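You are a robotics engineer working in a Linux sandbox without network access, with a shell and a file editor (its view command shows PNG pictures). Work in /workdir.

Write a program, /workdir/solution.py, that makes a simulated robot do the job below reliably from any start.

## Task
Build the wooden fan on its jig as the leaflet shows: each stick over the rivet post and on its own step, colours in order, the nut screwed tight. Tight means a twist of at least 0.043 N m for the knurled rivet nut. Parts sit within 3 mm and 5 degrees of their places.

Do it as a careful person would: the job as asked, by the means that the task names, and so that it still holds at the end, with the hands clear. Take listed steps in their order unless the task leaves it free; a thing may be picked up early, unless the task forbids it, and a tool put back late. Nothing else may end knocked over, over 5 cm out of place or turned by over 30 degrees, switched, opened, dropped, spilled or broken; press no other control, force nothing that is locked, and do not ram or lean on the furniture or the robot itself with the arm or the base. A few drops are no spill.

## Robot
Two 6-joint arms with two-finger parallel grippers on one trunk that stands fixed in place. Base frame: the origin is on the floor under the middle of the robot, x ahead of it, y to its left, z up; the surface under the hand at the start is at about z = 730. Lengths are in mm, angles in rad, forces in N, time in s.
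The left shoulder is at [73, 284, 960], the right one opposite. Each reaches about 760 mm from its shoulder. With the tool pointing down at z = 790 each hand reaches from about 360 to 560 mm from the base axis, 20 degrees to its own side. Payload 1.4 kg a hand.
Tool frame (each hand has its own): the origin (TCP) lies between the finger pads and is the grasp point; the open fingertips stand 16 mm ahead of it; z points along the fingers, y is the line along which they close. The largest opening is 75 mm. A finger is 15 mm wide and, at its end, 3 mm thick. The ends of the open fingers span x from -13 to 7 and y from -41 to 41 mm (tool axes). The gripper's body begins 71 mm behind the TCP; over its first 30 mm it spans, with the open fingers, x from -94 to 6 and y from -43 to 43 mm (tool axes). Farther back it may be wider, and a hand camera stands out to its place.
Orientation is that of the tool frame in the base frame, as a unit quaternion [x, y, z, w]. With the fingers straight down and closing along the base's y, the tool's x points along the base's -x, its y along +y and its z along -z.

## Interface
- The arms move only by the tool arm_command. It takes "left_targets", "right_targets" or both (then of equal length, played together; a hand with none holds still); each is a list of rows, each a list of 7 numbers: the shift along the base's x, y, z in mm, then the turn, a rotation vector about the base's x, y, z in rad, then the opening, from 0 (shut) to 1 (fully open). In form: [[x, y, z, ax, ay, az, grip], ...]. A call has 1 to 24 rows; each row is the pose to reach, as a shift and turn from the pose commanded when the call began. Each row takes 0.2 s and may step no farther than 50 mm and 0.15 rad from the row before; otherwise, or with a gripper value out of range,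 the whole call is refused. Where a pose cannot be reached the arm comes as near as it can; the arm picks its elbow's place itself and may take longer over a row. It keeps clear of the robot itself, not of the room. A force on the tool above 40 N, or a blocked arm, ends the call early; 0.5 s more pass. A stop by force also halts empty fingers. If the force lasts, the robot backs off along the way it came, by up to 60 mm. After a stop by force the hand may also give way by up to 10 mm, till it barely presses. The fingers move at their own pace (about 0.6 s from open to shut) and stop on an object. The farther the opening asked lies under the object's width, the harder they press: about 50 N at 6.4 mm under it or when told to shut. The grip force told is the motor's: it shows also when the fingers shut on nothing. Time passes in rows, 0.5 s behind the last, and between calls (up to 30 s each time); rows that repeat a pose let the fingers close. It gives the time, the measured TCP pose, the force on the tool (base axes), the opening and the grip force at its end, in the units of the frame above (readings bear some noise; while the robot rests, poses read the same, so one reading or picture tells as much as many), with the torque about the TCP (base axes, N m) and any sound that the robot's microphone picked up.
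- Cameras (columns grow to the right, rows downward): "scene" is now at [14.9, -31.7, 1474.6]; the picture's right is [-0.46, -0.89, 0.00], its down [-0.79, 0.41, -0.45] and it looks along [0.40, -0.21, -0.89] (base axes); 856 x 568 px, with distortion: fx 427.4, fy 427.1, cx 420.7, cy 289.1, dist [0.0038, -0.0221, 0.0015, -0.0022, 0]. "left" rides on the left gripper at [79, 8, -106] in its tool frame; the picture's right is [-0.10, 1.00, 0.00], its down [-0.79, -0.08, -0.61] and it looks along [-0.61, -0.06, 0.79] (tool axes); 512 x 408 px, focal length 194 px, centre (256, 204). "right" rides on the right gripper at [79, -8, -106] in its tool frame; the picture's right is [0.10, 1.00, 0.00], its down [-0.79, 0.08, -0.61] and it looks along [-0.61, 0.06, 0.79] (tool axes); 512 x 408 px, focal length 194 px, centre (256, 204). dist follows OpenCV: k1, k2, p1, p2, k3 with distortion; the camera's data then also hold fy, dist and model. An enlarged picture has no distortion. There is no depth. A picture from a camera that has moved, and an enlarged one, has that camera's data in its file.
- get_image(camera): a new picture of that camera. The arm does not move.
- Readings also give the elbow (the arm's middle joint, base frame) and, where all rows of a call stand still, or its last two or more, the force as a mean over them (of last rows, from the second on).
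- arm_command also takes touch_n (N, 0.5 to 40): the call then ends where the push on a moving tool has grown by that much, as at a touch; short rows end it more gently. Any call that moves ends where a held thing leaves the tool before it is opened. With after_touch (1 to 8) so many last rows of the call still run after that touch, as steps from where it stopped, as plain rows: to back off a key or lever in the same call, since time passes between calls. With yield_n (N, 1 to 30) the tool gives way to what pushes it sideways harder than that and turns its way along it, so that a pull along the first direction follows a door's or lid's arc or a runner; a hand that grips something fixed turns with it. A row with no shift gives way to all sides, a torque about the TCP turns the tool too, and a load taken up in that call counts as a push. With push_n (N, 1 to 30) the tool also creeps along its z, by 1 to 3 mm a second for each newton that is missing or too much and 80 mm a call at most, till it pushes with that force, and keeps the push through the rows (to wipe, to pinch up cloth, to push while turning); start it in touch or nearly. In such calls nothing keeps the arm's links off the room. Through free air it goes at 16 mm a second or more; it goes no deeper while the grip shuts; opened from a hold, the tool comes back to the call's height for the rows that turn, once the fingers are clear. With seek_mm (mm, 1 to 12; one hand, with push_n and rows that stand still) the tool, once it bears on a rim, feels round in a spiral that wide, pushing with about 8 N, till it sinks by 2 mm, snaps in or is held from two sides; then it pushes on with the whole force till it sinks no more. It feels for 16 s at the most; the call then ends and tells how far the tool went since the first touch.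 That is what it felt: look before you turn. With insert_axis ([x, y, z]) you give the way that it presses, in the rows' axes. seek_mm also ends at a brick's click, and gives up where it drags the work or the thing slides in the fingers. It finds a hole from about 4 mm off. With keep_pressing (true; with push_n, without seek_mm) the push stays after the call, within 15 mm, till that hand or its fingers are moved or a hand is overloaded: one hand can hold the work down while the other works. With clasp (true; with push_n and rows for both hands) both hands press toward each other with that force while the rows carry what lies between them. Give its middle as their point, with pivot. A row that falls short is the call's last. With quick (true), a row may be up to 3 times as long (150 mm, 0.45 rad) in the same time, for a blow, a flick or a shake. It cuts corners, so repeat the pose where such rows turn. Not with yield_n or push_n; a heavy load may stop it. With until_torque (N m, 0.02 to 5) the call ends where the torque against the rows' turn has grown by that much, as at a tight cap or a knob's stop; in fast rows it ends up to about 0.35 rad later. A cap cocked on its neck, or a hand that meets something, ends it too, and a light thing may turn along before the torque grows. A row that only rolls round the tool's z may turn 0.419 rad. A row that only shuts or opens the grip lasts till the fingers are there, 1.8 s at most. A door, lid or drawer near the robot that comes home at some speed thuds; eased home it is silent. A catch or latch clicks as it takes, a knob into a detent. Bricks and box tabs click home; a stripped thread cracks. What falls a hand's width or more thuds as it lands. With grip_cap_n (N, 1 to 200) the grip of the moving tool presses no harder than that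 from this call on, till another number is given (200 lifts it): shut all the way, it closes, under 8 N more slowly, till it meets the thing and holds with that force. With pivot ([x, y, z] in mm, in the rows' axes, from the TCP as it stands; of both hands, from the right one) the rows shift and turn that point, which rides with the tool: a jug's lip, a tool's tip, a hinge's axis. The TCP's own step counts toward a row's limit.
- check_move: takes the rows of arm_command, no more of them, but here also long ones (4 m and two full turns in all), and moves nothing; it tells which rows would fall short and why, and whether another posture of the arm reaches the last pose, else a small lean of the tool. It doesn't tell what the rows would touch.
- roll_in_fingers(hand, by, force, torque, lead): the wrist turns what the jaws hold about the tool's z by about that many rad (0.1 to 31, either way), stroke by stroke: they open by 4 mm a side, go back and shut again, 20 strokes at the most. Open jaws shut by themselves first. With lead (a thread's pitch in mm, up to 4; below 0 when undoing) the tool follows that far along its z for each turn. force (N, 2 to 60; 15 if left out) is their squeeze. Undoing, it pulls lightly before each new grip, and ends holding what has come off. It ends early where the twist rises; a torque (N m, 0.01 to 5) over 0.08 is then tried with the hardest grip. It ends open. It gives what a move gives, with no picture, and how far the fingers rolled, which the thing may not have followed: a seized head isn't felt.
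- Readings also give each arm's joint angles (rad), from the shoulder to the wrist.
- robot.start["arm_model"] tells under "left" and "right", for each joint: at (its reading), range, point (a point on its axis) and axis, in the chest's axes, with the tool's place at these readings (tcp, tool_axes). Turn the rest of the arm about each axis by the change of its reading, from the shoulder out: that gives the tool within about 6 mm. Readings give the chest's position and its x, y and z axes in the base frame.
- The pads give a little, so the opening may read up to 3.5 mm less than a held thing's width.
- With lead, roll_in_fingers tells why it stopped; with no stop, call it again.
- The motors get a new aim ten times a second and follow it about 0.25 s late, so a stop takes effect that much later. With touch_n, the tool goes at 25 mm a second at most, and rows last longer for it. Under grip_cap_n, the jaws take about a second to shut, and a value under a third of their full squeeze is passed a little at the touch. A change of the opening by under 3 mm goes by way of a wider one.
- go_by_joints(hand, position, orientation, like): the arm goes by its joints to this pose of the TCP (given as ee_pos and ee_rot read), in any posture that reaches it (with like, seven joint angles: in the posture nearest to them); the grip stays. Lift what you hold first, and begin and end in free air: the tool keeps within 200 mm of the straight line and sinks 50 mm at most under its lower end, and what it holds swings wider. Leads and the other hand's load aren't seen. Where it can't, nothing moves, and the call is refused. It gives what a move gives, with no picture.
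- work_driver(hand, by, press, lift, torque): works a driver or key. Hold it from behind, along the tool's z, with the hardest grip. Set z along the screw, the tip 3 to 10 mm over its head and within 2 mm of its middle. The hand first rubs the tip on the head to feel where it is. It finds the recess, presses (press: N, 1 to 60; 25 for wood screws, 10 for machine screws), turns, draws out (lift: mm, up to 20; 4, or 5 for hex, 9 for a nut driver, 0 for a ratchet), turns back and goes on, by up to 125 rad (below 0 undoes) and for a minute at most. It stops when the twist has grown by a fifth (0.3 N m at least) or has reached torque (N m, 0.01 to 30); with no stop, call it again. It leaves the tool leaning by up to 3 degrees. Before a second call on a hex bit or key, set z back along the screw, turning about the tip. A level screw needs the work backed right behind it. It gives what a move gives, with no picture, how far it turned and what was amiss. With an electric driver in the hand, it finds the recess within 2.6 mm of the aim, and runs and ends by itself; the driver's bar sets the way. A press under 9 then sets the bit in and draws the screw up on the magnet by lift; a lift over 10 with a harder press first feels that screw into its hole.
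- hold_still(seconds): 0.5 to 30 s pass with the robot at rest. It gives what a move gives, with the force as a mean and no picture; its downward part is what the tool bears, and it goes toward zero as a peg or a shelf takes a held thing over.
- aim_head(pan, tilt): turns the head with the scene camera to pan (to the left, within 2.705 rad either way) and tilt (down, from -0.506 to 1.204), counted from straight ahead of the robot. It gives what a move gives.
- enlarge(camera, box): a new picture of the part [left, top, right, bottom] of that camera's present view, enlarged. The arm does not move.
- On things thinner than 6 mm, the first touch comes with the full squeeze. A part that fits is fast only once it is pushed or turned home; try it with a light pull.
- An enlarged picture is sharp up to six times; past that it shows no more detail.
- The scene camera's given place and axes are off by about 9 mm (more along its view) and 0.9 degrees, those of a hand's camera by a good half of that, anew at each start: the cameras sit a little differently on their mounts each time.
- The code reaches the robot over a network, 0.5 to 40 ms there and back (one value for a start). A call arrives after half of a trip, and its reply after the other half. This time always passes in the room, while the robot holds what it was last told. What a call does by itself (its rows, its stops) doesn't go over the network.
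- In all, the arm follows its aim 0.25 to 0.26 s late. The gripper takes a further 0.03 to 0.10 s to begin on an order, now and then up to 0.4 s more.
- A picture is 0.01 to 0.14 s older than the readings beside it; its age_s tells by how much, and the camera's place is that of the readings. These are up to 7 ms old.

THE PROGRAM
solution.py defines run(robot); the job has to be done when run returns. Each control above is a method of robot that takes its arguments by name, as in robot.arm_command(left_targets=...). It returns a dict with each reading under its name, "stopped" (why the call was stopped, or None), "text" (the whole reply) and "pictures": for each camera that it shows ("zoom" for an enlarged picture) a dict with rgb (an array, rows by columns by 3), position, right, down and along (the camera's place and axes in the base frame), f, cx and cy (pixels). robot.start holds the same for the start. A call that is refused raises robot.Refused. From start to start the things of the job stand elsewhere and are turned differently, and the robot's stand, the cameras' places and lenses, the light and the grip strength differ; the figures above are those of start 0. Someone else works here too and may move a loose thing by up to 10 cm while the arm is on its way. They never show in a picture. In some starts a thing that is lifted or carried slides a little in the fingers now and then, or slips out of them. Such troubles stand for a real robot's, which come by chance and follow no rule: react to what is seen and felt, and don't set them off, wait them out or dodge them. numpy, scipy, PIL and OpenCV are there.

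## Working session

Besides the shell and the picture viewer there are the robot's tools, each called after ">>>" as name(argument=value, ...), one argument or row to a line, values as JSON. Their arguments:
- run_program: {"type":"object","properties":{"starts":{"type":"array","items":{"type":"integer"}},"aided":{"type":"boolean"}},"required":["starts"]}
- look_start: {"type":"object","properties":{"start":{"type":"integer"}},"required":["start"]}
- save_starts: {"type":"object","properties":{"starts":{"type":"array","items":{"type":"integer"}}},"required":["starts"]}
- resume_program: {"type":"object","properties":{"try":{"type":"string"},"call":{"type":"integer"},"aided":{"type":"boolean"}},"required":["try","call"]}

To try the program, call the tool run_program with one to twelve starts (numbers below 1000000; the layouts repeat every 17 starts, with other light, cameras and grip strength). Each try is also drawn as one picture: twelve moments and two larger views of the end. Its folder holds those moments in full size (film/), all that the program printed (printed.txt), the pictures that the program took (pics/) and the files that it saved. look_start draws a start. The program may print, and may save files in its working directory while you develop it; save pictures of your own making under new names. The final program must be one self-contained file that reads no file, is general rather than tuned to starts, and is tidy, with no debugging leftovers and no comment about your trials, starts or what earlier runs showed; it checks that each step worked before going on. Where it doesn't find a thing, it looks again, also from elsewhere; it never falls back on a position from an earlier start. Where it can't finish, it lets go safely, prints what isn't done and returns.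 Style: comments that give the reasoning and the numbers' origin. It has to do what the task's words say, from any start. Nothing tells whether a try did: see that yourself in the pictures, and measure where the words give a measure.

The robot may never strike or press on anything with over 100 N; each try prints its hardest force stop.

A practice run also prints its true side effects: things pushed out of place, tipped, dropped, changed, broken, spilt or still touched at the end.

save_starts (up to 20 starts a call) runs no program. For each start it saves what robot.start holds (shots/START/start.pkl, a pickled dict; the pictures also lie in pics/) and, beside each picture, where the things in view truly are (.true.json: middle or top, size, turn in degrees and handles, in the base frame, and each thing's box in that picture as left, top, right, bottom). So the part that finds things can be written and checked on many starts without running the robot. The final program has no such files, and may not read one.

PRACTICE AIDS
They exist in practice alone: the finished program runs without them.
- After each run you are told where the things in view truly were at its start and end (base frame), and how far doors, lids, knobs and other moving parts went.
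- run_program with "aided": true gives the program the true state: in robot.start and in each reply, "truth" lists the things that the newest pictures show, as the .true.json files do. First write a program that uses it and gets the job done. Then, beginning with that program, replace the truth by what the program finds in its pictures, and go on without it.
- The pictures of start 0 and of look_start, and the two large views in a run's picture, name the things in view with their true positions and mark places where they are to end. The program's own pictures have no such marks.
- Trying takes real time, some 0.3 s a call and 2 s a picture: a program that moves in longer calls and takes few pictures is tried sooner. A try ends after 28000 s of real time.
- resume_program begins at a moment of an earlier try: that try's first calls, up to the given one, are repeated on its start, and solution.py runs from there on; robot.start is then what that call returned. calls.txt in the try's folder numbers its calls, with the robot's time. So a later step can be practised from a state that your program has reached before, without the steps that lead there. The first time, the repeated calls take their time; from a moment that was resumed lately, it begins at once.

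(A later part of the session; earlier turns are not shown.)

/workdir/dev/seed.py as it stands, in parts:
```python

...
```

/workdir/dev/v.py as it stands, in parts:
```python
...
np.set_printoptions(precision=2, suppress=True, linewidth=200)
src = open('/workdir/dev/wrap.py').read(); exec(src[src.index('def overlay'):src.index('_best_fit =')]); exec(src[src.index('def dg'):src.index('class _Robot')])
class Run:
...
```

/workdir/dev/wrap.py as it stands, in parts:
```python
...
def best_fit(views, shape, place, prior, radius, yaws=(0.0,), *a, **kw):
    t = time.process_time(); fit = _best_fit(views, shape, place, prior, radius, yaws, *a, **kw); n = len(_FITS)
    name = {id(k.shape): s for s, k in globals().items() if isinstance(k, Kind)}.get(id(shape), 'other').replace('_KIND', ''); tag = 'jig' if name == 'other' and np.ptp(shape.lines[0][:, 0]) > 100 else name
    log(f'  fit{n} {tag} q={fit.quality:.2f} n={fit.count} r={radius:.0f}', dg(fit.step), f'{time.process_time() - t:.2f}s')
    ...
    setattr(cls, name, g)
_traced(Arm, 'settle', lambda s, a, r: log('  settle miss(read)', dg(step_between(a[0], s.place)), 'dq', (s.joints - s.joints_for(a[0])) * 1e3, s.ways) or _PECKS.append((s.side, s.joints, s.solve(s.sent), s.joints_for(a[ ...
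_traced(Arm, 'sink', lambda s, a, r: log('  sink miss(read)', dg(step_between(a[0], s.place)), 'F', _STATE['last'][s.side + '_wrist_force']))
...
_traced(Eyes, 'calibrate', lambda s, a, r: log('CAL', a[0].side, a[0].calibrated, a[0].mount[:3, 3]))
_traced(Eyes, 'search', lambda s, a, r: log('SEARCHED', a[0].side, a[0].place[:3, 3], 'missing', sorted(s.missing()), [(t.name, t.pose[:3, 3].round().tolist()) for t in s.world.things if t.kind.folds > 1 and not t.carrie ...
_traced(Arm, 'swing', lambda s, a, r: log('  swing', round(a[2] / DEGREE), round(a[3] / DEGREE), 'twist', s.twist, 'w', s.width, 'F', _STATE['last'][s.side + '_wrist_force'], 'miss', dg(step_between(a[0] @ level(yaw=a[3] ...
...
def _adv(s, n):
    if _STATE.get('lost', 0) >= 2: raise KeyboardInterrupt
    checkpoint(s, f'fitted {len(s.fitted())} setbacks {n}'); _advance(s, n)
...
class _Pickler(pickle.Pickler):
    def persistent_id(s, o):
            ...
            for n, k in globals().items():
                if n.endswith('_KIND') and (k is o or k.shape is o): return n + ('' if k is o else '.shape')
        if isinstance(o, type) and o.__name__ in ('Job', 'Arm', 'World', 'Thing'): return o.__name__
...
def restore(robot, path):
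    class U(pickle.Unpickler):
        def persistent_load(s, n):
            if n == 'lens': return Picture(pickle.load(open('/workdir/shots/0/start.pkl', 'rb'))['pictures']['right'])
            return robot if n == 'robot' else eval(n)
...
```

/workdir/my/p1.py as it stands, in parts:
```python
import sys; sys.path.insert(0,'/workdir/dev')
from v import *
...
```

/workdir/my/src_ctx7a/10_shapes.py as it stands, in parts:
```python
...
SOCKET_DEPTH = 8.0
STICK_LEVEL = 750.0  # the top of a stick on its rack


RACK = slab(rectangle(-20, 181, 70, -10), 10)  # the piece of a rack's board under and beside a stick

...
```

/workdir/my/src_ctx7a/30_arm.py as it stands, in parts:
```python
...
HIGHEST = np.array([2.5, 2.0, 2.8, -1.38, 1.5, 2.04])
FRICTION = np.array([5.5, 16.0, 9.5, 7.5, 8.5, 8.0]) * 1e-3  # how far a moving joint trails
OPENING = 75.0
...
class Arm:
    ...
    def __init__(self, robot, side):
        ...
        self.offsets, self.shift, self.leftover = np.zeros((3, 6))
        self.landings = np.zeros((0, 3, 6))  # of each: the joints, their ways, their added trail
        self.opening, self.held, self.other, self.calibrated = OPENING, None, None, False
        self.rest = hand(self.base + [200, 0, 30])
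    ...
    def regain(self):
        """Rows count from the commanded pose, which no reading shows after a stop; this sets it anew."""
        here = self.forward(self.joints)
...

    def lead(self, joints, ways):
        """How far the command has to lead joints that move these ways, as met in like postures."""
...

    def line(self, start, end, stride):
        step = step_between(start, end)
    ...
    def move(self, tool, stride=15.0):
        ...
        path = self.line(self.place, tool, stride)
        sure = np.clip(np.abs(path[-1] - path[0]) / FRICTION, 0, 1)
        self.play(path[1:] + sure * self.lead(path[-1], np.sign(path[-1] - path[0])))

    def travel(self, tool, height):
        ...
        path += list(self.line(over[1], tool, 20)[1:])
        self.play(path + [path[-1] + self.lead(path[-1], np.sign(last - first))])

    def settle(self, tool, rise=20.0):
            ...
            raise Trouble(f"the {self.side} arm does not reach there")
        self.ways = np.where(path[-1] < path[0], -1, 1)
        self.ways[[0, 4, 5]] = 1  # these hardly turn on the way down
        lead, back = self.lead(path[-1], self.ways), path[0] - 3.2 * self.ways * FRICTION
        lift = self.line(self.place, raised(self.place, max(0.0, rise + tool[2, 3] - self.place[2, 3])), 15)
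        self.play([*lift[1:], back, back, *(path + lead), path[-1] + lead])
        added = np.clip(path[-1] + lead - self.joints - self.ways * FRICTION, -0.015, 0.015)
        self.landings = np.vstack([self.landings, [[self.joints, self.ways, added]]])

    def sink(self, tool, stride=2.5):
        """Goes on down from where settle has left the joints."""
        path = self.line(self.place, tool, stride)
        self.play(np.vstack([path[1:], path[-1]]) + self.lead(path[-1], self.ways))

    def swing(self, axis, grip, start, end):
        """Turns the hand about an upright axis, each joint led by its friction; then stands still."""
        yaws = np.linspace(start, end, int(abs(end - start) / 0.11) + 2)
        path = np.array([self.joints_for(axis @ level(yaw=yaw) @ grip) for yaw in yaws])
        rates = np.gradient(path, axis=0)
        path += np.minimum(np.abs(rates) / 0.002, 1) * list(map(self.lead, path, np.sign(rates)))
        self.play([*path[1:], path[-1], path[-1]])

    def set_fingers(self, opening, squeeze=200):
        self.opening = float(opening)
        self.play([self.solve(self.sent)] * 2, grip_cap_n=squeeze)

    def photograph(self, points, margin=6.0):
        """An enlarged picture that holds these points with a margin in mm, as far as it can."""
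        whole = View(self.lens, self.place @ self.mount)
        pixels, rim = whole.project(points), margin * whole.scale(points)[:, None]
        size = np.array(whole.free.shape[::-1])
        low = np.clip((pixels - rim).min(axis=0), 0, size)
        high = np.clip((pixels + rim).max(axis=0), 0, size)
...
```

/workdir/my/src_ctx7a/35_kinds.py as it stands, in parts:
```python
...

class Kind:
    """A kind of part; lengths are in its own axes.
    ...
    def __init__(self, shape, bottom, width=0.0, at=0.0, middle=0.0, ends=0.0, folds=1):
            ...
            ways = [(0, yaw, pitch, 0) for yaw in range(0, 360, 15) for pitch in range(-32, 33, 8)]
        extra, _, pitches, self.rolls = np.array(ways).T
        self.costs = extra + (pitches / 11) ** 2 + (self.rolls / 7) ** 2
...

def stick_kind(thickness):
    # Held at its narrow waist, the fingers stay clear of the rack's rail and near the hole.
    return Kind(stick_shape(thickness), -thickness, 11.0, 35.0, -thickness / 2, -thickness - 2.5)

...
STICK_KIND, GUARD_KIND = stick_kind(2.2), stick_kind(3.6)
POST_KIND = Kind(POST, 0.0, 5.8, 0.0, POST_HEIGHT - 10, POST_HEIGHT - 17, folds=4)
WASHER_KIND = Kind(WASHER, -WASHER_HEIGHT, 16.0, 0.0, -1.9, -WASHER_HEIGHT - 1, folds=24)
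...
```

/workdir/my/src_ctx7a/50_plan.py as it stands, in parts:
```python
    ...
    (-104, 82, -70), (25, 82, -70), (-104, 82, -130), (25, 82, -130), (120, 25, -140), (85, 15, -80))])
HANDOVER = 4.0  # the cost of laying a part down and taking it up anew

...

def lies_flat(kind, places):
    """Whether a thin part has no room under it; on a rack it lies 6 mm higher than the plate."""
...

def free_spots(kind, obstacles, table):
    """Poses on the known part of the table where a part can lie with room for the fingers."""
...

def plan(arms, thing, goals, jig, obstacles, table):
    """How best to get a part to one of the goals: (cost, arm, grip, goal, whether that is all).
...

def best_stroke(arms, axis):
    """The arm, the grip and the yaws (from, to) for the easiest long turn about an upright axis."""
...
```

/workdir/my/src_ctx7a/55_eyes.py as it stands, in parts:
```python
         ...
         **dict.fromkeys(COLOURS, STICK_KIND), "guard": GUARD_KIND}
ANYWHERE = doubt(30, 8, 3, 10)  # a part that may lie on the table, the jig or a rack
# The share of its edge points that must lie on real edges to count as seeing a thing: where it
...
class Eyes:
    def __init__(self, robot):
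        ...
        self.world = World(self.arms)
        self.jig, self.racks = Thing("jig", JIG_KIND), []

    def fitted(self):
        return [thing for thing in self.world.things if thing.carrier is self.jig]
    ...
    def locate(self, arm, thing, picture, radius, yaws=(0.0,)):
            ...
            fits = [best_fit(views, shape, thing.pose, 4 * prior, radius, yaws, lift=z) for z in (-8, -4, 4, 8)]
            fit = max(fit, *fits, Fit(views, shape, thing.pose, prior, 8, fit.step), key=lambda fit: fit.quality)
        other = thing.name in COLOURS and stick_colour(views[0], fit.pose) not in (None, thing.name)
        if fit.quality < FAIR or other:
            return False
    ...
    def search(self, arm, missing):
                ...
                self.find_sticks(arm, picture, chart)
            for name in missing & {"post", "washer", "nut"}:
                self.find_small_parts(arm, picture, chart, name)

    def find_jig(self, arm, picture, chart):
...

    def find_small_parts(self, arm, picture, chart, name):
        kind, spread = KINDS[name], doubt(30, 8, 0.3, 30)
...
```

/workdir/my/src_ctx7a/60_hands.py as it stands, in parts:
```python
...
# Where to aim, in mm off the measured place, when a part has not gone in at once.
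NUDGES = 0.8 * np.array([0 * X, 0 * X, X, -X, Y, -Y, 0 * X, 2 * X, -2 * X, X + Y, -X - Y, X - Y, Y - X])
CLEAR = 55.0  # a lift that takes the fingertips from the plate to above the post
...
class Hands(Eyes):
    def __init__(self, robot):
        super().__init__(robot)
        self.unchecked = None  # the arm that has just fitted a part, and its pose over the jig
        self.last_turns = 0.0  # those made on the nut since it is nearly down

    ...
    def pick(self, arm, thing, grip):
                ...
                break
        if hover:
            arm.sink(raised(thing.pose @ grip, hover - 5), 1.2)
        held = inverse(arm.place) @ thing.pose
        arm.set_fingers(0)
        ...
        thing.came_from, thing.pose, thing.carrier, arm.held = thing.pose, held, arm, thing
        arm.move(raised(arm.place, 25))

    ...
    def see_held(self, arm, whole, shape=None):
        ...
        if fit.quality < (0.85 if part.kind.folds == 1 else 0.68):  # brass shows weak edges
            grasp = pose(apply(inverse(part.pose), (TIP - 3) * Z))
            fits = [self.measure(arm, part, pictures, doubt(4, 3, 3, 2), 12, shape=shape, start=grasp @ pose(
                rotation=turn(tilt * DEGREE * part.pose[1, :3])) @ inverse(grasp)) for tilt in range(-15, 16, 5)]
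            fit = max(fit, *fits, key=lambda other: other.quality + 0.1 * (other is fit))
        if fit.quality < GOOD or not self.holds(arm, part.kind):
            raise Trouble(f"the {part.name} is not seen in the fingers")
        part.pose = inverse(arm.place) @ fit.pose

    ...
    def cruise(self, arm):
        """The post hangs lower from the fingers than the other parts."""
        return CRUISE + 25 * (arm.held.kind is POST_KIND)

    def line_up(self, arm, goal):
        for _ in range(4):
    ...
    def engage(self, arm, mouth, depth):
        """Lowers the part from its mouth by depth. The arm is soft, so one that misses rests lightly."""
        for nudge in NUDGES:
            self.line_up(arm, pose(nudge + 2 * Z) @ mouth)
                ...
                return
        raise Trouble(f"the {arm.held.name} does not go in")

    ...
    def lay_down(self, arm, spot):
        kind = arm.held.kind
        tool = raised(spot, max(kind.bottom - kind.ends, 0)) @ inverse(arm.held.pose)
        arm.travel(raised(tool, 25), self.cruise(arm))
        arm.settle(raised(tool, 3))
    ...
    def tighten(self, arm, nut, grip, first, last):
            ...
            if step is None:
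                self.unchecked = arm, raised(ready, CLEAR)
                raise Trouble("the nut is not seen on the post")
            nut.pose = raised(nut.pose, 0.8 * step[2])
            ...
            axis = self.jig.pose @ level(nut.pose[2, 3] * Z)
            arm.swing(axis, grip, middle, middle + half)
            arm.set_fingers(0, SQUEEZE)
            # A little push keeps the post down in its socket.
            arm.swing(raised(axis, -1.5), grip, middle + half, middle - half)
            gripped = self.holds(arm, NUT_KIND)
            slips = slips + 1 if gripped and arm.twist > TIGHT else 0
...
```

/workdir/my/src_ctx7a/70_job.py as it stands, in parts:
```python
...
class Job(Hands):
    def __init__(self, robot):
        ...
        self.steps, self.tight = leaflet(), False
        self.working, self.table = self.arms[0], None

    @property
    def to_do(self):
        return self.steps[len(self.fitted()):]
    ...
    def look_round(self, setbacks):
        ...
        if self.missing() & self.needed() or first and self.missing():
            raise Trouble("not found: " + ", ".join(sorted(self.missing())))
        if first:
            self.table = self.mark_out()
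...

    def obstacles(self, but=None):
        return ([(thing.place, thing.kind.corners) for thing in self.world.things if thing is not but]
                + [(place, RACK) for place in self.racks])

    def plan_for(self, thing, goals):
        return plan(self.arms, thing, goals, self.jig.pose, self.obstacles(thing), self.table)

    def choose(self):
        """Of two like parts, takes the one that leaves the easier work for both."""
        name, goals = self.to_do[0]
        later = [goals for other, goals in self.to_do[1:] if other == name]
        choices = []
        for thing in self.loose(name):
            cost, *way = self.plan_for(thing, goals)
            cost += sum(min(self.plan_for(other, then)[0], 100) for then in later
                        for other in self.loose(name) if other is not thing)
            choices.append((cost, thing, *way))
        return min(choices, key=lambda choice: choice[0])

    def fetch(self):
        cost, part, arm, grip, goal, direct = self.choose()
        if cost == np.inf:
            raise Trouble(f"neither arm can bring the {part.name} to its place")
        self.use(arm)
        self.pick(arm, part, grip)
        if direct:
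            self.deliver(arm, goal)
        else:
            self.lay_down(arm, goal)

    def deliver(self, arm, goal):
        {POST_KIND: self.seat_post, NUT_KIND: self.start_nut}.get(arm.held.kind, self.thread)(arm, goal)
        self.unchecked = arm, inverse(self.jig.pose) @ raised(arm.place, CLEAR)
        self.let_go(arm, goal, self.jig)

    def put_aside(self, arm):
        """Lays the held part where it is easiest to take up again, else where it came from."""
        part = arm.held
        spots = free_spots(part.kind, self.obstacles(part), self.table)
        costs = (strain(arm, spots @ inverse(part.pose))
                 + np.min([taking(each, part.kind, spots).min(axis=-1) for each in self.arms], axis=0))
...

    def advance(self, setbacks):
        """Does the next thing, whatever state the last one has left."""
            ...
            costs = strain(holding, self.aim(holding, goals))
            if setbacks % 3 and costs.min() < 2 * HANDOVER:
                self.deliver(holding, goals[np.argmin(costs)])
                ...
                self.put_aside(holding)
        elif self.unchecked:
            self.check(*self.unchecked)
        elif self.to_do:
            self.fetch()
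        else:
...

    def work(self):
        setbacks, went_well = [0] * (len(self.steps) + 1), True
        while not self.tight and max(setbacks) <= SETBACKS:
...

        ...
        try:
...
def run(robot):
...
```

```bash
cd /workdir; cat > my/e8.py <<'EOF'
import sys; sys.path.insert(0,'/workdir/dev')
from ed import sub, between
# ---- arm
A='src/30_arm.py'
sub(A,'FRICTION = np.array([5.5, 16.0, 9.5, 7.5, 8.5, 8.0])','FRICTION = np.array([5.0, 22.0, 10.0, 9.5, 11.0, 9.0])')
sub(A,'''        self.landings = np.zeros((0, 3, 6))  # of each: the joints, their ways, their added trail
''','''        self.landings = np.zeros((0, 2, 6))  # of each: the joints, and how far they trailed
        self.led = np.zeros(6)  # by how much the command led the joints in the last of them
''')
sub(A,'''"""Rows count from the commanded pose, which no reading shows after a stop; this sets it anew."""''',
 '''"""Rows count from the commanded pose, which no reading shows; this sets it anew."""''')
between(A,'    def lead(self','    def line(self','''    def lead(self, joints):
        """How far the command has to lead moving joints. It varies with the arm and with its reach."""
        postures, trails = self.landings.transpose(1, 0, 2)
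        weights = np.exp(-(length((postures - joints)[:, 1:4]) / 0.5) ** 2)
        return (2 * FRICTION + weights @ trails) / (2 + weights.sum())

''')
sub(A,'''        sure = np.clip(np.abs(path[-1] - path[0]) / FRICTION, 0, 1)
        self.play(path[1:] + sure * self.lead(path[-1], np.sign(path[-1] - path[0])))''',
'''        self.play(path[1:] + np.clip((path[-1] - path[0]) / FRICTION, -1, 1) * self.lead(path[-1]))''')
sub(A,'path[-1] + self.lead(path[-1], np.sign(last - first))])','path[-1] + np.sign(last - first) * self.lead(path[-1])])')
between(A,'        self.ways = np.where(path[-1]','    def set_fingers','''        ways = np.where(path[-1] < path[0], -1, 1)
        ways[[0, 4, 5]] = 1  # these hardly turn on the way down
        lead, back = ways * self.lead(path[-1]), path[0] - ways * (2 * FRICTION + 0.007)
        lift = self.line(self.place, raised(self.place, max(0.0, rise + tool[2, 3] - self.place[2, 3])), 15)
        self.play([*lift[1:], back, back, *(path + lead), path[-1] + lead])
        trails = ways * (path[-1] + lead - self.joints)
        if np.abs(trails - FRICTION).max() < 0.016:  # more than that is not friction: the hand touches
            self.landings = np.vstack([self.landings, [[self.joints, trails]]])
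        if 2 < self.place[2, 3] - tool[2, 3] < 9:
            self.make_up(tool)
        self.led = self.solve(self.sent) - path[-1]

    def make_up(self, tool):
        """Adds to the command what the joints still lack, up to some 9 mm or 10 N."""
        lacking = np.clip(self.joints_for(tool) - self.joints, -0.02, 0.02)
        self.play(self.solve(self.sent) + np.outer([0.5, 1, 1], lacking))

    def sink(self, tool, stride=2.5):
        """Goes on down from where settle has left the joints."""
        path = self.line(self.place, tool, stride)
        self.play(np.vstack([path[1:], path[-1]]) + self.led)

    def swing(self, axis, grip, start, end):
        """Turns the hand about an upright axis, each joint led by its friction; gives the pose aimed at."""
        tools = [axis @ level(yaw=yaw) @ grip for yaw in np.linspace(start, end, int(abs(end - start) / 0.11) + 2)]
        path = np.array([self.joints_for(tool) for tool in tools])
        path += np.clip(np.gradient(path, axis=0) / 0.002, -1, 1) * self.lead(path[len(path) // 2])
        self.play([*path[1:], path[-1], path[-1]])
        return tools[-1]

''')
# ---- kinds
K='src/35_kinds.py'
between(K,'class Kind:','        extra, _, pitches','''# Ways to take a part: an extra cost, then the hand's yaw, pitch and roll in degrees. Leaning the
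# hand buys reach. Turned round on a stick, it sees the hole only between its fingers.
ROUND_WAYS = [(0, yaw, pitch, 0) for yaw in range(0, 360, 15) for pitch in range(-32, 33, 8)]
LYING_WAYS = [(0, yaw, pitch, 0) for yaw in (0, 180) for pitch in range(-32, 25, 8)]
STICK_WAYS = [(yaw / 25, yaw, pitch, roll) for yaw in (0, 180) for pitch in range(-8, 25, 8)
              for roll in range(-15, 16, 5)]


class Kind:
    """A kind of part; lengths are in its own axes.

    bottom: the z of its underside. at, middle: the x and z where the pads bear. width: how wide
    it is there. ends: how low the fingertips go. folds: in how many turns about z it fits its place.
    """

    def __init__(self, shape, bottom, width=0.0, at=0.0, middle=0.0, ends=0.0, folds=1, ways=ROUND_WAYS):
        self.shape, self.bottom, self.width, self.folds = shape, bottom, width, folds
        self.at, self.middle, self.ends = at, middle, ends
        self.corners = np.vstack(shape.bulk)
''')
sub(K,'''def stick_kind(thickness):''','''class Toppled(Kind):
    """A part that has fallen over by an angle and lies along x, its origin on the floor under its middle.

    The hand can't lean far enough to stand it up fully, so it is set down with some lean left
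    (degrees), from which it rights itself. at is the z of the upright part where the pads bear.
    """

    def __init__(self, upright, angle, lean, at, ends):
        fall = pose(rotation=turn(angle * DEGREE * Y))
        corners = apply(fall, upright.corners)
        fall[:3, 3] = -(corners[:, 0].min() + corners[:, 0].max()) / 2, 0, -corners[:, 2].min()
        shape = Shape(bodies=[apply(fall, body) for body in upright.shape.bodies], spacing=0.8)
        x, _, z = apply(fall, at * Z)
        super().__init__(shape, 0.0, upright.width, x, z, ends, ways=LYING_WAYS)
        back = pose(rotation=turn((lean - angle) * DEGREE * Y))
        corners = apply(back, self.corners)
        self.upright, self.stood = upright, pose(-corners[np.argmin(corners[:, 2])] * (X + Z)) @ back


def stick_kind(thickness):''')
sub(K,'''    return Kind(stick_shape(thickness), -thickness, 11.0, 35.0, -thickness / 2, -thickness - 2.5)''',
'''    return Kind(stick_shape(thickness), -thickness, 11.0, 35.0, -thickness / 2, -thickness - 2.5, ways=STICK_WAYS)''')
sub(K,'POST_HEIGHT - 10, POST_HEIGHT - 17, folds=4)','POST_HEIGHT - 12, POST_HEIGHT - 20, folds=4)')
open('/workdir/'+K,'a').write('''# By its centre of mass the post rights itself from 29 degrees, the nut from 58.
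TOPPLED = {"post": Toppled(POST_KIND, 96.7, 12, 38.0, -2.5), "nut": Toppled(NUT_KIND, 90, 35, -4.0, 3.0)}
''')
# ---- shapes: steps as obstacles
S='src/10_shapes.py'
sub(S,'''RACK = slab(''','''STEPS = [slab(rectangle(127, 147, 15, height + 9), height + 9) for height in STEP_HEIGHTS]  # with their pins
RACK = slab(''')
sub(S,'''STICK_LEVEL = 750.0  # the top of a stick on its rack


STEPS''','''STICK_LEVEL = 750.0  # the top of a stick on its rack
STEPS''')
# ---- plan
P='src/50_plan.py'
sub(P,'''HANDOVER = 4.0''','''# What comes lowest when the hand leans: the edge of the gripper's body, or the camera.
HAND_EDGES = np.array([[x, side * y, z] for side in (-1, 0, 1) for x, y, z in ((-94, 43, -71), (120, 25, -140))])
HANDOVER = 4.0''')
between(P,'def lies_flat','def free_spots','''def bumping(tools, obstacles):
    """Grows as the leaning hand comes near something on the table; endless where it would touch."""
    room = (tools[..., 2, :3] @ HAND_EDGES.T + tools[..., 2, 3:]).min(axis=-1) - TABLE - 10
    low = (room > 0) & (room < 55)  # nothing on the table stands higher
    room[low] = np.minimum(room[low], clearances(tools[low], HAND_EDGES, obstacles).min(axis=0))
    return np.where(room > 2, np.clip(10 - room, 0, None) ** 2 / 8, np.inf)


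def lies_flat(kind, places):
    """Whether a thin part has no room under it, as it has on a rack."""
    return (np.abs(places[..., 2, 3] + kind.bottom - RAILS) > 3) & (kind.ends < kind.bottom)


def taking(arms, kind, places, obstacles):
    """The cost of each arm and grip on a part at these places. A rolled hand can't reach a flat floor."""
    tools, askew = places[..., None, :, :] @ kind.grips, lies_flat(kind, places)[..., None] & (kind.rolls != 0)
    costs = np.where(askew, np.inf, kind.costs + bumping(tools, obstacles))
    return np.array([costs + strain(arm, tools) for arm in arms])


''')
between(P,'def plan(','def best_stroke','''def plan(arms, thing, goals, jig, obstacles, table, whim):
    """How best to get a part to one of the goals: (cost, arm, grip, goal, whether that is all).

    Where no grip serves both ends, the goal is a spot on the table from which another does.
    whim is added to the grips' costs, so that one which has failed is not chosen over and over.
    """
    kind = thing.kind
    tips = np.vstack(fingers(kind.width + 19, 0, 0, 6))
    near = clearances(thing.pose @ kind.grips, tips, obstacles)
    high = [apply(*obstacle)[:, 2].max() > thing.pose[2, 3] + kind.ends - 1 for obstacle in obstacles]
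    crowding = np.sum(np.clip(12 - near[high], 0, None) ** 2, axis=0) / 12
    take = (taking(arms, kind, thing.pose, obstacles) + crowding + whim[:len(kind.grips)])[:, None]
    tools = jig @ goals[:, None] @ kind.grips
    # Facing along the fan, the camera has the whole jig in view. Its -x is where the tool faces.
    facing = (1 + tools[..., :3, 0] @ jig[:3, 0]) * (kind.folds > 1)
    # The flatter the view, the more an error of distance shifts the nut, whose hole can't be seen.
    flat = 6 * kind.costs * (kind is NUT_KIND)
    put = np.array([strain(arm, tools) for arm in arms]) + facing + flat + bumping(tools, obstacles)
    options = [(take + put, goals, True)]
    spots = free_spots(kind, obstacles, table) if (take + put).min() > HANDOVER + 2 else []
    if len(spots):
        onward = (taking(arms, kind, spots, obstacles) + put.min(axis=1, keepdims=True)).min(axis=(0, 2))
        tools = spots[:, None] @ kind.grips
        lay = np.array([strain(arm, tools) for arm in arms]) + bumping(tools, obstacles)
        options.append((take + lay + onward[:, None] + HANDOVER, spots, False))
    costs, ends, direct = min(options, key=lambda option: option[0].min())
    arm, end, grip = np.unravel_index(np.argmin(costs), costs.shape)
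    return costs.min(), arms[arm], kind.grips[grip], ends[end], direct


def viewpoints(arms, jig):
    """Three arms and tool poses over the post that face different ways, the easiest first."""
    choices = []
    for yaw in np.arange(-120, 121, 40) * DEGREE:
        tools = [jig @ level(yaw=yaw) @ hand([30, 0, CRUISE - PLATE], 0, pitch * DEGREE) for pitch in (0, 16)]
        choices.append(min(((strain(arm, tool) + abs(yaw), arm, tool) for arm in arms for tool in tools),
                           key=lambda choice: choice[0]))
    return [choice[1:] for choice in sorted(choices, key=lambda choice: choice[0])[:3] if choice[0] < np.inf]


''')
sub(S,'STICK_LEVEL = 750.0  # the top of a stick on its rack','RAILS, STICK_LEVEL = 747.8, 750.0  # the underside and the top of a stick on its rack')
# ---- eyes
E='src/55_eyes.py'
sub(E,'''        other = thing.name in COLOURS and stick_colour(views[0], fit.pose) not in (None, thing.name)
''','''        # Close up, glare can spoil a hue; so it only counts where a neighbour may have been fitted.
        other = (thing.name in COLOURS and length(fit.step[:2]) > 10
                 and stick_colour(views[0], fit.pose) not in (None, thing.name))
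''')
sub(E,'''        self.jig, self.racks = Thing("jig", JIG_KIND), []
''','''        self.jig, self.racks = Thing("jig", JIG_KIND), []
        self.handled = set()  # the names of the parts that have been picked up, and so may have fallen
''')
sub(E,'''                self.find_small_parts(arm, picture, chart, name)
''','''                self.find_small_parts(arm, picture, chart, name, KINDS[name])
                if name in self.handled and name in TOPPLED and not self.loose(name):
                    self.find_small_parts(arm, picture, chart, name, TOPPLED[name])
''')
between(E,'    def find_small_parts',None,'''    def find_small_parts(self, arm, picture, chart, name, kind):
        spread, fallen = doubt(30, 8, 0.3, 30), name in self.handled
        yaws = np.arange(0, 90, 15) * DEGREE if kind is POST_KIND else (0.0,)
        for cell in chart.small_parts(kind):
            views, tries = self.views(arm, [picture], [arm.held]), []
            for floor in (PLATE - 6, PLATE + 10, PLATE + 25)[:3 if fallen and self.fitted() else 1]:
                # What stands out is the top of a washer or nut, but the lower half of the post.
                top = floor - kind.bottom
                place = raised(chart.place(views[0], cell, max(top, PLATE)), min(top - PLATE, 0))
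                if self.taken(place, fallen) or floor > self.floors(place)[1]:
                    continue
                if kind.folds == 1:
                    turns = np.arange(0, 360, 8) * DEGREE
                    place = stepped(place, scan(views[0], kind.shape, place, 14, turns, 1)[0][0])
                tries.append((best_fit(views, kind.shape, place, self.trial(arm, place, spread), 14, yaws), place))
            if not tries:
                continue
            fit, place = max(tries, key=lambda each: each[0].quality)
            whole = views[0].sees(apply(fit.pose, kind.corners)).all()
            if fit.quality >= SURE and whole and is_white(views[0], fit.pose) == (kind is WASHER_KIND):
                # From afar, the size of so small a thing tells its distance poorly.
                z = np.clip(fit.pose[2, 3] + kind.bottom, *self.floors(fit.pose)) - kind.bottom
                way = views[0].on_plane(views[0].project(fit.pose[:3, 3]), z) - fit.pose[:3, 3]
                if not self.taken(pose(way) @ fit.pose, fallen):
                    part = Thing(name, kind)
                    self.world.put(part, place, spread)
                    self.world.learn(arm, part, fit)
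                    part.pose = pose(way) @ part.pose
                    self.world.loosen(part, doubt(4, 5, 0.01, 3))

    def floors(self, place):
        """The lowest and the highest that a part can lie at a place: on the table, a rack or the fan."""
        if gaps(inverse(self.jig.pose) @ place, np.zeros((1, 3)), slab(PLATE_TOP + 99 * Z, 198)) > 0:
            return TABLE, RAILS
        return TABLE, max([RAILS] + [stick.place[2, 3] for stick in self.fitted() if stick.name in COLOURS])

    def taken(self, place, fallen):
        """Whether what shows at a place is a small part already known, or likely one of the jig's pins."""
        x, y, _ = apply(inverse(self.jig.pose), place[:3, 3])
        pins = abs(np.hypot(x, y) - 137) < 22 and abs(np.arctan2(y, x)) < STEP_ANGLES[0] + 0.25
        return pins and not fallen or any(length(thing.place[:2, 3] - place[:2, 3]) < (10 if fallen else 22)
                                          for thing in self.world.things if thing.name in SMALL_PARTS)
''')
sub(E,'''for name in missing & {"post", "washer", "nut"}:''','''for name in missing & SMALL_PARTS:''')
sub(E,'''ANYWHERE = doubt''','''SMALL_PARTS = {"post", "washer", "nut"}
ANYWHERE = doubt''')
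# ---- hands
H='src/60_hands.py'
sub(H,'NUDGES = 0.8 * np.array([0 * X, 0 * X, X, -X, Y, -Y, 0 * X, 2 * X, -2 * X, X + Y, -X - Y, X - Y, Y - X])','NUDGES = 0.9 * np.array([0 * X, 0 * X, X, -X, Y, -Y])')
sub(H,'''        self.unchecked = None  # the arm that has just fitted a part, and its pose over the jig
''','''        self.checked = True  # whether the last part on the jig has been seen in its place
''')
sub(H,'''        if hover:
            arm.sink(raised(thing.pose @ grip, hover - 5), 1.2)
''','''        if length(miss[:2]) > 5 or miss[2] > 3:  # shutting the fingers there would shove the part
            raise Trouble(f"the fingers do not get down to the {thing.name}")
        if hover:
            arm.sink(raised(thing.pose @ grip, hover - 5), 1.2)
''')
sub(H,'''        arm.move(raised(arm.place, 25))''','''        self.handled.add(thing.name)
        arm.move(raised(arm.place, 25))''')
between(H,'            grasp = pose(apply(inverse(part.pose)','            fit = max(fit, *fits','''            grasp = pose(apply(inverse(part.pose), (TIP - 3) * Z))
            starts = [grasp @ pose(rotation=turn(tilt * DEGREE * part.pose[1, :3])) @ inverse(grasp)
                      for tilt in range(-15, 16, 5)]
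            starts += [pose(-slid * Z) for slid in (5, 10, 15) if part.kind is POST_KIND]
            fits = [self.measure(arm, part, pictures, doubt(4, 3, 3, 2), 12, shape=shape, start=start)
                    for start in starts]
''')
sub(H,'(arm.held.kind is POST_KIND)\n\n    def line_up','(arm.held.name == "post")\n\n    def line_up')
between(H,'        for nudge in NUDGES:','        raise Trouble(f"the {arm.held.name} does not go in','''        is_post, bias = arm.held.kind is POST_KIND, 0 * Z
        for nudge in NUDGES:
            self.line_up(arm, pose(nudge + bias + 2 * Z) @ mouth)
            arm.sink(self.aim(arm, pose(nudge + bias - (depth + 2) * Z) @ mouth), 1.2)
            whole = self.see_jig(arm)
            felt, before = self.miss(arm, mouth)[2], arm.held.pose
            self.see_held(arm, whole, SUNK_POST if is_post else None)
            seen = self.miss(arm, mouth)
            if max(felt, seen[2]) < -0.4 * depth and length(seen[:2]) < 2.5:
                return
            if is_post and abs(felt) < 3.5:
                # On the rim, the foot tells the error of distance, which lies along the line of sight.
                sight = (arm.held.place - arm.place @ arm.mount)[:3, 3] @ self.jig.pose[:3, :3]
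                bias, arm.held.pose = 0.7 * felt * sight * (X + Y) / sight[2], before
            self.arrive(arm, mouth)
''')
sub(H,'''                self.unchecked = arm, raised(ready, CLEAR)
''','''                self.checked = False
''')
sub(H,'''            arm.swing(axis, grip, middle, middle + half)
            arm.set_fingers(0, SQUEEZE)
            # A little push keeps the post down in its socket.
            arm.swing(raised(axis, -1.5), grip, middle + half, middle - half)
''','''            tool = arm.swing(axis, grip, middle, middle + half)
            if length(step_between(tool, arm.place)[:3]) > 3:
                arm.make_up(tool)
            arm.set_fingers(0, SQUEEZE)
            # A little push, counted from where the fingers have shut, keeps the post down in its socket.
            push = 2.5 + np.clip(tool[2, 3] - arm.place[2, 3], 0, 5)
            arm.swing(raised(axis, -push), grip, middle + half, middle - half)
''')
between(H,'        kind = arm.held.kind\n        tool = raised(spot','        arm.travel(raised(tool, 25)','''        tool = spot @ inverse(arm.held.pose)
        # Fingertips that reach below the part meet the table first.
        tool = raised(tool, max(TABLE - apply(tool, np.vstack(fingers(arm.width, 0, 0, 3)))[:, 2].min(), 0))
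''')
# ---- job
J='src/70_job.py'
sub(J,'''        self.working, self.table = self.arms[0], None
''','''        self.working, self.table = self.arms[0], None
        self.direct = False  # whether the part in hand was taken so that it can go straight to its place
        self.vain_rounds, self.chance = 0, np.random.default_rng(0)
''')
sub(J,'''            raise Trouble("not found: " + ", ".join(sorted(self.missing())))
''','''            self.vain_rounds += 1
            raise Trouble("not found: " + ", ".join(sorted(self.missing())))
        self.vain_rounds = 0
''')
between(J,'    def obstacles','    def advance','''    def obstacles(self, but=None):
        obstacles = [(thing.place, thing.kind.corners) for thing in self.world.things if thing is not but]
        if self.jig in self.world.things:
            obstacles += [(self.jig.pose @ level(yaw=angle), step) for angle, step in zip(STEP_ANGLES, STEPS)]
        return obstacles + [(place, RACK) for place in self.racks]

    def plan_for(self, thing, goals, whim):
        obstacles = self.obstacles(thing)
        if isinstance(thing.kind, Toppled):
            spots = free_spots(thing.kind.upright, obstacles, self.table) @ pose(thing.kind.upright.bottom * Z)
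            stood = np.array([level(yaw=yaw) @ thing.kind.stood for yaw in np.arange(0, 360, 20) * DEGREE])
            goals = (inverse(self.jig.pose) @ spots[:, None] @ stood).reshape(-1, 4, 4)
        return plan(self.arms, thing, goals, self.jig.pose, obstacles, self.table, whim)

    def choose(self, setbacks):
        """Of two like parts, takes the one that leaves the easier work for both."""
        name, goals = self.to_do[0]
        later = [goals for other, goals in self.to_do[1:] if other == name]
        whim, choices = self.chance.uniform(0, 1.5 * setbacks, len(ROUND_WAYS)), []
        for thing in self.loose(name):
            cost, *way = self.plan_for(thing, goals, whim)
            cost += sum(min(self.plan_for(other, then, whim)[0], 100) for then in later
                        for other in self.loose(name) if other is not thing)
            choices.append((cost, thing, *way))
        return min(choices, key=lambda choice: choice[0])

    def fetch(self, setbacks):
        cost, part, arm, grip, goal, direct = self.choose(setbacks)
        if cost == np.inf:
            self.world.forget(part)  # it may have been seen amiss
            raise Trouble(f"neither arm can bring the {part.name} to its place")
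        self.direct = direct and not isinstance(part.kind, Toppled)
        self.use(arm)
        self.pick(arm, part, grip)
        if self.direct:
            self.deliver(arm, goal)
        elif direct:
            self.lay_down(arm, self.jig.pose @ goal)
            self.world.forget(part)  # a new look tells how it has come to stand
        else:
            self.lay_down(arm, goal)

    def deliver(self, arm, goal):
        {POST_KIND: self.seat_post, NUT_KIND: self.start_nut}.get(arm.held.kind, self.thread)(arm, goal)
        self.checked = False
        self.let_go(arm, goal, self.jig)

    def put_aside(self, arm):
        """Lays the held part where it is easiest to take up again, else where it came from."""
        part, obstacles = arm.held, self.obstacles(arm.held)
        spots = free_spots(part.kind, obstacles, self.table)
        tools = spots @ inverse(part.pose)
        costs = (strain(arm, tools) + bumping(tools, obstacles)
                 + taking(self.arms, part.kind, spots, obstacles).min(axis=(0, 2)))
        self.lay_down(arm, spots[np.argmin(costs)] if np.isfinite(costs).any() else part.came_from)

    def check(self):
        """The last part must lie within the task's 3 mm and 5 degrees, with a margin, in some view."""
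        part, views = self.fitted()[-1], viewpoints(self.arms, self.jig.pose)
        if length((self.working.place - self.jig.pose)[:2, 3]) < 60 and self.working.place[2, 3] < 880:
            views.insert(0, (self.working, None))
        for arm, tool in views:
            if tool is not None:
                self.use(arm)
                arm.travel(tool, CRUISE)
                self.see_jig(arm, 8)
            step = self.offset(arm, part)
            if step is not None and length(step[:2]) < 2.5 and abs(step[2]) < 3 and abs(step[5]) < 4 * DEGREE:
                self.checked = True
                return
        self.checked = True
        self.lose(part)

''')
sub(J,'if setbacks % 3 and costs.min() < 2 * HANDOVER:','if self.direct and setbacks % 3 and costs.min() < 4 * HANDOVER:')
sub(J,'''        elif self.unchecked:
            self.check(*self.unchecked)
        elif self.to_do:
            self.fetch()''','''        elif not self.checked:
            self.check()
        elif self.to_do:
            self.fetch(setbacks)''')
between(J,'    def work(self):','    def attempt','''    def work(self):
        """Goes on till the nut is tight, or till one step has cost too much."""
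        (moves, setbacks), went_well = np.zeros((2, len(self.steps) + 1), int), True
        while not self.tight and setbacks.max() <= SETBACKS and moves.max() <= 4 * SETBACKS and self.vain_rounds < 2:
            went_well = (went_well or self.attempt(self.withdraw)) and self.attempt(
                self.advance, setbacks[len(self.fitted())])
            moves[len(self.fitted())] += 1
            setbacks[len(self.fitted())] += not went_well

''')
sub(J,'''        job.attempt(arm.travel, arm.rest, 940)''','''        job.attempt(arm.regain)
        job.attempt(arm.travel, arm.rest, 940)''')
# ---- dev wrapper
W='dev/wrap.py'
sub(W,"if _STATE.get('lost', 0) >= 2: raise KeyboardInterrupt","if _STATE['calls'] > 1200: raise KeyboardInterrupt")
sub(W,"(s.joints - s.joints_for(a[0])) * 1e3, s.ways) or _PECKS.append((s.side, s.joints, s.solve(s.sent), s.joints_for(a[0]), s.ways, s.joints_for(raised(a[0], 20)))))",
      "(s.joints - s.joints_for(a[0])) * 1e3, s.led * 1e3) or _PECKS.append((s.side, s.joints, s.solve(s.sent), s.joints_for(a[0]), np.sign(s.led), s.joints_for(raised(a[0], 20)))))\n_make_up = Arm.make_up\ndef _mu(s, tool):\n    m = step_between(tool, s.place)[:3]; _make_up(s, tool); log('  make_up', m, '->', step_between(tool, s.place)[:3])\nArm.make_up = _mu")
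sub(W,"""if n.endswith('_KIND') and (k is o""","""if n == 'TOPPLED':
                    for nn, kk in k.items():
                        if kk is o or kk.shape is o: return f'TOPPLED["{nn}"]' + ('' if kk is o else '.shape')
                if n.endswith('_KIND') and (k is o""")
sub(W,"tag = 'jig' if name == 'other' and np.ptp(shape.lines[0][:, 0]) > 100 else name","tag = 'jig' if name == 'other' and shape.lines and np.ptp(shape.lines[0][:, 0]) > 100 else name")
sub(W,"for t in s.world.things if t.kind.folds > 1 and not t.carrier]","for t in s.world.things if t.name in SMALL_PARTS and not t.carrier]")
sub(W,"[(t.name, t.pose[:3, 3].round().tolist())","[(t.name + '*' * (t.kind.folds == 1), t.pose[:3, 3].round().astype(int).tolist())")
EOF
python3 my/e8.py && dev/build.sh wrap && cat my/p1.py | head -40; dev/lg.sh 032_start149 300 3000 fit | grep -e TROUBLE -e SEARCHED -e look_round | head -12 | cut -c1-130; dev/lg.sh 032_start145 500 3000 fit | grep -e TROUBLE -e SEARCHED -e look_round | head -12 | cut -c1-130
```

```text
import sys; sys.path.insert(0,'/workdir/dev')
from v import *
import time
class R: pass
exec(open('/workdir/dev/seed.py').read())
r=R(); r.start=pickle.load(open('/workdir/shots/0/start.pkl','rb'))
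def desc(g): 
    y=abs(yaw_of(g@DOWN))>1; return ('R' if y else '')+('' if abs(g[2,2])>.9999 else f"({np.degrees(np.arcsin(g[0,2]))*(-1 if y else 1):.0f},{np.degrees(np.arcsin(g[2,1])):.0f})")
t0=time.time()
for s in (map(int,sys.argv[1:]) if sys.argv[1:] else range(17)):
    job=Job(r); seed(job,s); out=[]
    while job.to_do and job.loose(job.to_do[0][0]) and len(out)<30:
        cost,t,a,g,e,d=job.choose(); cost=job.plan_for(t,job.to_do[0][1])[0]
        out.append(f"{t.name[:2]}{a.side[0].upper()}{cost:.0f}{desc(g) if t.kind.folds==1 or t.name=='nut' else ''}"+('' if d else f'>{e[0,3]:.0f},{e[1,3]:.0f},{yaw_of(e)/DEGREE:.0f}'))
        if t.name=='nut': out.append(f'y{yaw_of(t.pose@g@DOWN)/DEGREE:.0f}')
        t.pose=e
        if d: t.carrier=job.jig
    a,g,f,l=best_stroke(job.arms,job.jig.pose@level(55*Z)); out.append(f'| {a.side} {desc(g)} {f/DEGREE:.0f} {l/DEGREE:.0f}')
    print(s,' '.join(out))
print(time.time()-t0)
[c310] TROUBLE the post does not go in
[c405] TROUBLE the right arm fell short: stopped in row 10 (right hand): the held thing left the tool; the commanded pose is now t
[c409] look_round 
[c423] SEARCHED right [ 395.79 -206.68 919.84] missing ['post'] [('washer', [302.0, -495.0, 751.0]), ('nut', [328.0, -84.0, 739.0]
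[c437] SEARCHED right [ 312.72 -130.68 971.6 ] missing ['post'] [('washer', [301.0, -495.0, 751.0]), ('nut', [328.0, -84.0, 740.0]
[c451] SEARCHED right [ 298.71 -101.53 895.28] missing ['post'] [('washer', [301.0, -495.0, 751.0]), ('nut', [328.0, -84.0, 740.0]
[c465] SEARCHED right [ 297.7 -208.3 897.3] missing ['post'] [('washer', [301.0, -495.0, 751.0]), ('nut', [328.0, -84.0, 740.0]), 
[c479] SEARCHED right [380.1 -22.08 911.62] missing ['post'] [('washer', [301.0, -495.0, 751.0]), ('nut', [328.0, -85.0, 739.0]), 
[c493] SEARCHED right [ 328.75 -298.48 975.03] missing ['post'] [('washer', [301.0, -495.0, 751.0]), ('nut', [328.0, -85.0, 739.0]
[c507] SEARCHED right [251.33 -59.7 934.2 ] missing ['post'] [('washer', [301.0, -495.0, 751.0]), ('nut', [328.0, -85.0, 739.0]), 
[c521] SEARCHED right [ 269.97 -278.47 957.93] missing ['post'] [('washer', [301.0, -495.0, 751.0]), ('nut', [328.0, -85.0, 739.0]
[c535] SEARCHED right [ 374.28 -438.78 924.17] missing ['post'] [('washer', [302.0, -495.0, 751.0]), ('nut', [328.0, -85.0, 739.0]
[c651] TROUBLE the nut is not where it was
[c654] look_round 
[c668] SEARCHED right [378.46 -19.84 914.8 ] missing ['nut'] []
[c682] SEARCHED right [301.76 -98.46 898.59] missing ['nut'] []
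[c696] SEARCHED right [ 309.52 -128.01 976.49] missing ['nut'] []
[c710] SEARCHED right [250.37 -62.09 937.05] missing ['nut'] []
[c724] SEARCHED right [ 399.54 -208.31 929.07] missing ['nut'] []
[c738] SEARCHED right [ 302.71 -210.58 898.98] missing ['nut'] []
[c753] SEARCHED left [380.11 17.48 918.01] missing ['nut'] []
[c768] SEARCHED right [ 324.37 -303.02 972.62] missing ['nut'] []
[c782] SEARCHED right [ 375.36 -311.09 926.35] missing ['nut'] []
[c796] SEARCHED right [ 271.85 -281.09 957.47] missing ['nut'] []
```

```bash
cd /workdir; sed -i 's/job.choose()/job.choose(0)/; s/job.plan_for(t,job.to_do\[0\]\[1\])/job.plan_for(t,job.to_do[0][1],np.zeros(300))/' my/p1.py
cat > my/s8.py <<'EOF'
exec(open('/workdir/my/ck.py').read()); import time
run, ck, name = sys.argv[1:4]; r=Run(run); ims=[]; labs=[]
_bf=best_fit; ALL=[]
def best_fit(views, shape, *a, **k):
    f=_bf(views, shape, *a, **k); ALL.append((f,views)); return f
for c in map(int, sys.argv[4:]):
    job=load(f'{r.dir}/ck_{ck}.pkl'); job.handled={name}
    cam=[d['views'][0][1] for d in r.fits if d['views'][0][0]==c][-1]
    side=[l for l in open(r.dir+'/log.txt') if f'c{c}] SEARCHED' in l][0].split('SEARCHED ')[1].split()[0]
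    arm=job.arms[side=='right']; arm.joints=arm.joints_for(cam@inverse(arm.mount)); arm.seen_at=arm.joints; arm.width=0
    pic=r.picture(c); chart=Chart(job.views(arm,[pic])[0]); t=time.time(); out=[]
    for kind in (KINDS[name], TOPPLED.get(name)):
        if kind is None: continue
        ALL.clear(); job.find_small_parts(arm,pic,chart,name,kind)
        best=sorted(ALL,key=lambda f:-f[0].quality)[:4]
        print(c, 'lying' if kind.folds==1 else 'up', len(ALL), [(round(f.quality,2), f.count, f.pose[:3,3].round().astype(int).tolist(), round(yaw_of(f.pose)/DEGREE)) for f,_ in best], 'found', [(t.kind.folds,t.pose[:3,3].round().tolist()) for t in job.loose(name)], f'{time.time()-t:.1f}s')
        if best:
            f,v=best[0]; im=overlay(v[0],f.shape,f.pose); u=v[0].project(f.pose[:3,3]).astype(int); u=np.clip(u,110,np.array(im.shape[1::-1])-110)
            ims.append(cv2.resize(im[u[1]-90:u[1]+90,u[0]-110:u[0]+110],(512,408))); labs.append(f'{c} {f.quality:.2f}')
        for t_ in job.loose(name): job.world.forget(t_)
mont(ims,'/workdir/my/m.png',4,0.6,labs)
EOF
(python3 my/p1.py > my/p1.txt 2>&1 &) ; python3 my/s8.py 032_start149 409 post 423 437 451 465; cp my/m.png my/m1.png
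```

```text
423 up 18 [(np.float64(0.8), 49, [561, -205, 725], -1), (np.float64(0.59), 226, [397, -156, 735], 41), (np.float64(0.57), 223, [688, -382, 738], 63), (np.float64(0.5), 224, [454, -271, 737], 29)] found [] 1.8s
423 lying 18 [(np.float64(0.55), 223, [390, -340, 739], -9), (np.float64(0.53), 223, [696, -380, 730], 24), (np.float64(0.53), 222, [575, -131, 728], -78), (np.float64(0.52), 222, [539, -98, 743], 115)] found [] 11.4s
437 up 23 [(np.float64(0.65), 223, [719, -291, 734], 59), (np.float64(0.64), 223, [719, -291, 734], 59), (np.float64(0.64), 186, [708, -196, 741], 59), (np.float64(0.59), 223, [671, -272, 744], 76)] found [] 2.2s
437 lying 23 [(np.float64(0.75), 223, [727, -205, 726], 153), (np.float64(0.67), 224, [699, -264, 728], 26), (np.float64(0.66), 223, [714, -423, 729], 106), (np.float64(0.65), 223, [701, -257, 745], -157)] found [] 14.6s
451 up 14 [(np.float64(0.74), 74, [560, -54, 715], 24), (np.float64(0.51), 223, [459, -275, 736], 6), (np.float64(0.5), 140, [672, -188, 738], 4), (np.float64(0.48), 223, [557, -177, 739], 16)] found [] 1.4s
451 lying 14 [(np.float64(0.7), 170, [539, -69, 741], 108), (np.float64(0.57), 183, [675, -171, 738], 52), (np.float64(0.56), 222, [408, -147, 723], -154), (np.float64(0.53), 222, [541, -98, 746], 95)] found [] 9.3s
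465 up 12 [(np.float64(0.52), 223, [523, -230, 727], 28), (np.float64(0.5), 138, [423, -465, 760], -3), (np.float64(0.49), 223, [574, -142, 730], 2), (np.float64(0.49), 223, [575, -142, 729], 2)] found [] 1.3s
465 lying 12 [(np.float64(0.61), 224, [581, -209, 720], -7), (np.float64(0.56), 223, [432, -486, 734], 76), (np.float64(0.55), 222, [557, -168, 742], -88), (np.float64(0.53), 222, [534, -70, 746], 105)] found [] 7.9s
```

View /workdir/my/m1.png

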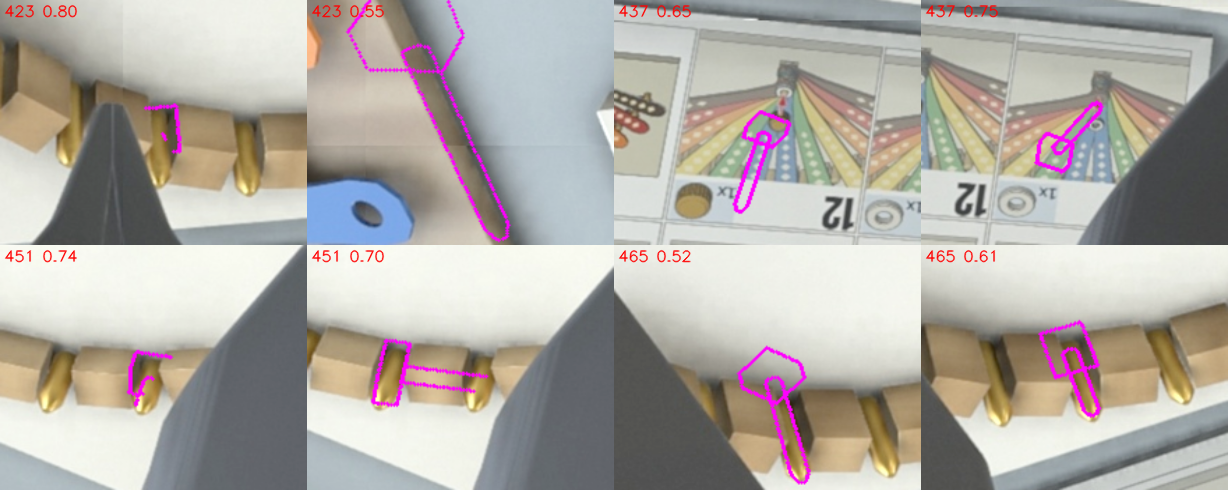

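```bash
cd /workdir; python3 - <<'EOF'
import cv2, numpy as np
a=cv2.imread('runs/032_start149/pano451.jpg'); b=cv2.imread('runs/032_start145/pano682.jpg')
im=np.vstack([a,b]); cv2.imwrite('my/m.png', cv2.resize(im,None,None,.5,.5,cv2.INTER_AREA))
EOF
ls runs/032_start149 | grep -v -e ck_ -e pano; cat my/p1.txt
```

```text
calls.txt
film
film.png
fits.pkl
log.txt
pecks.pkl
pics
printed.txt
solution.py
```

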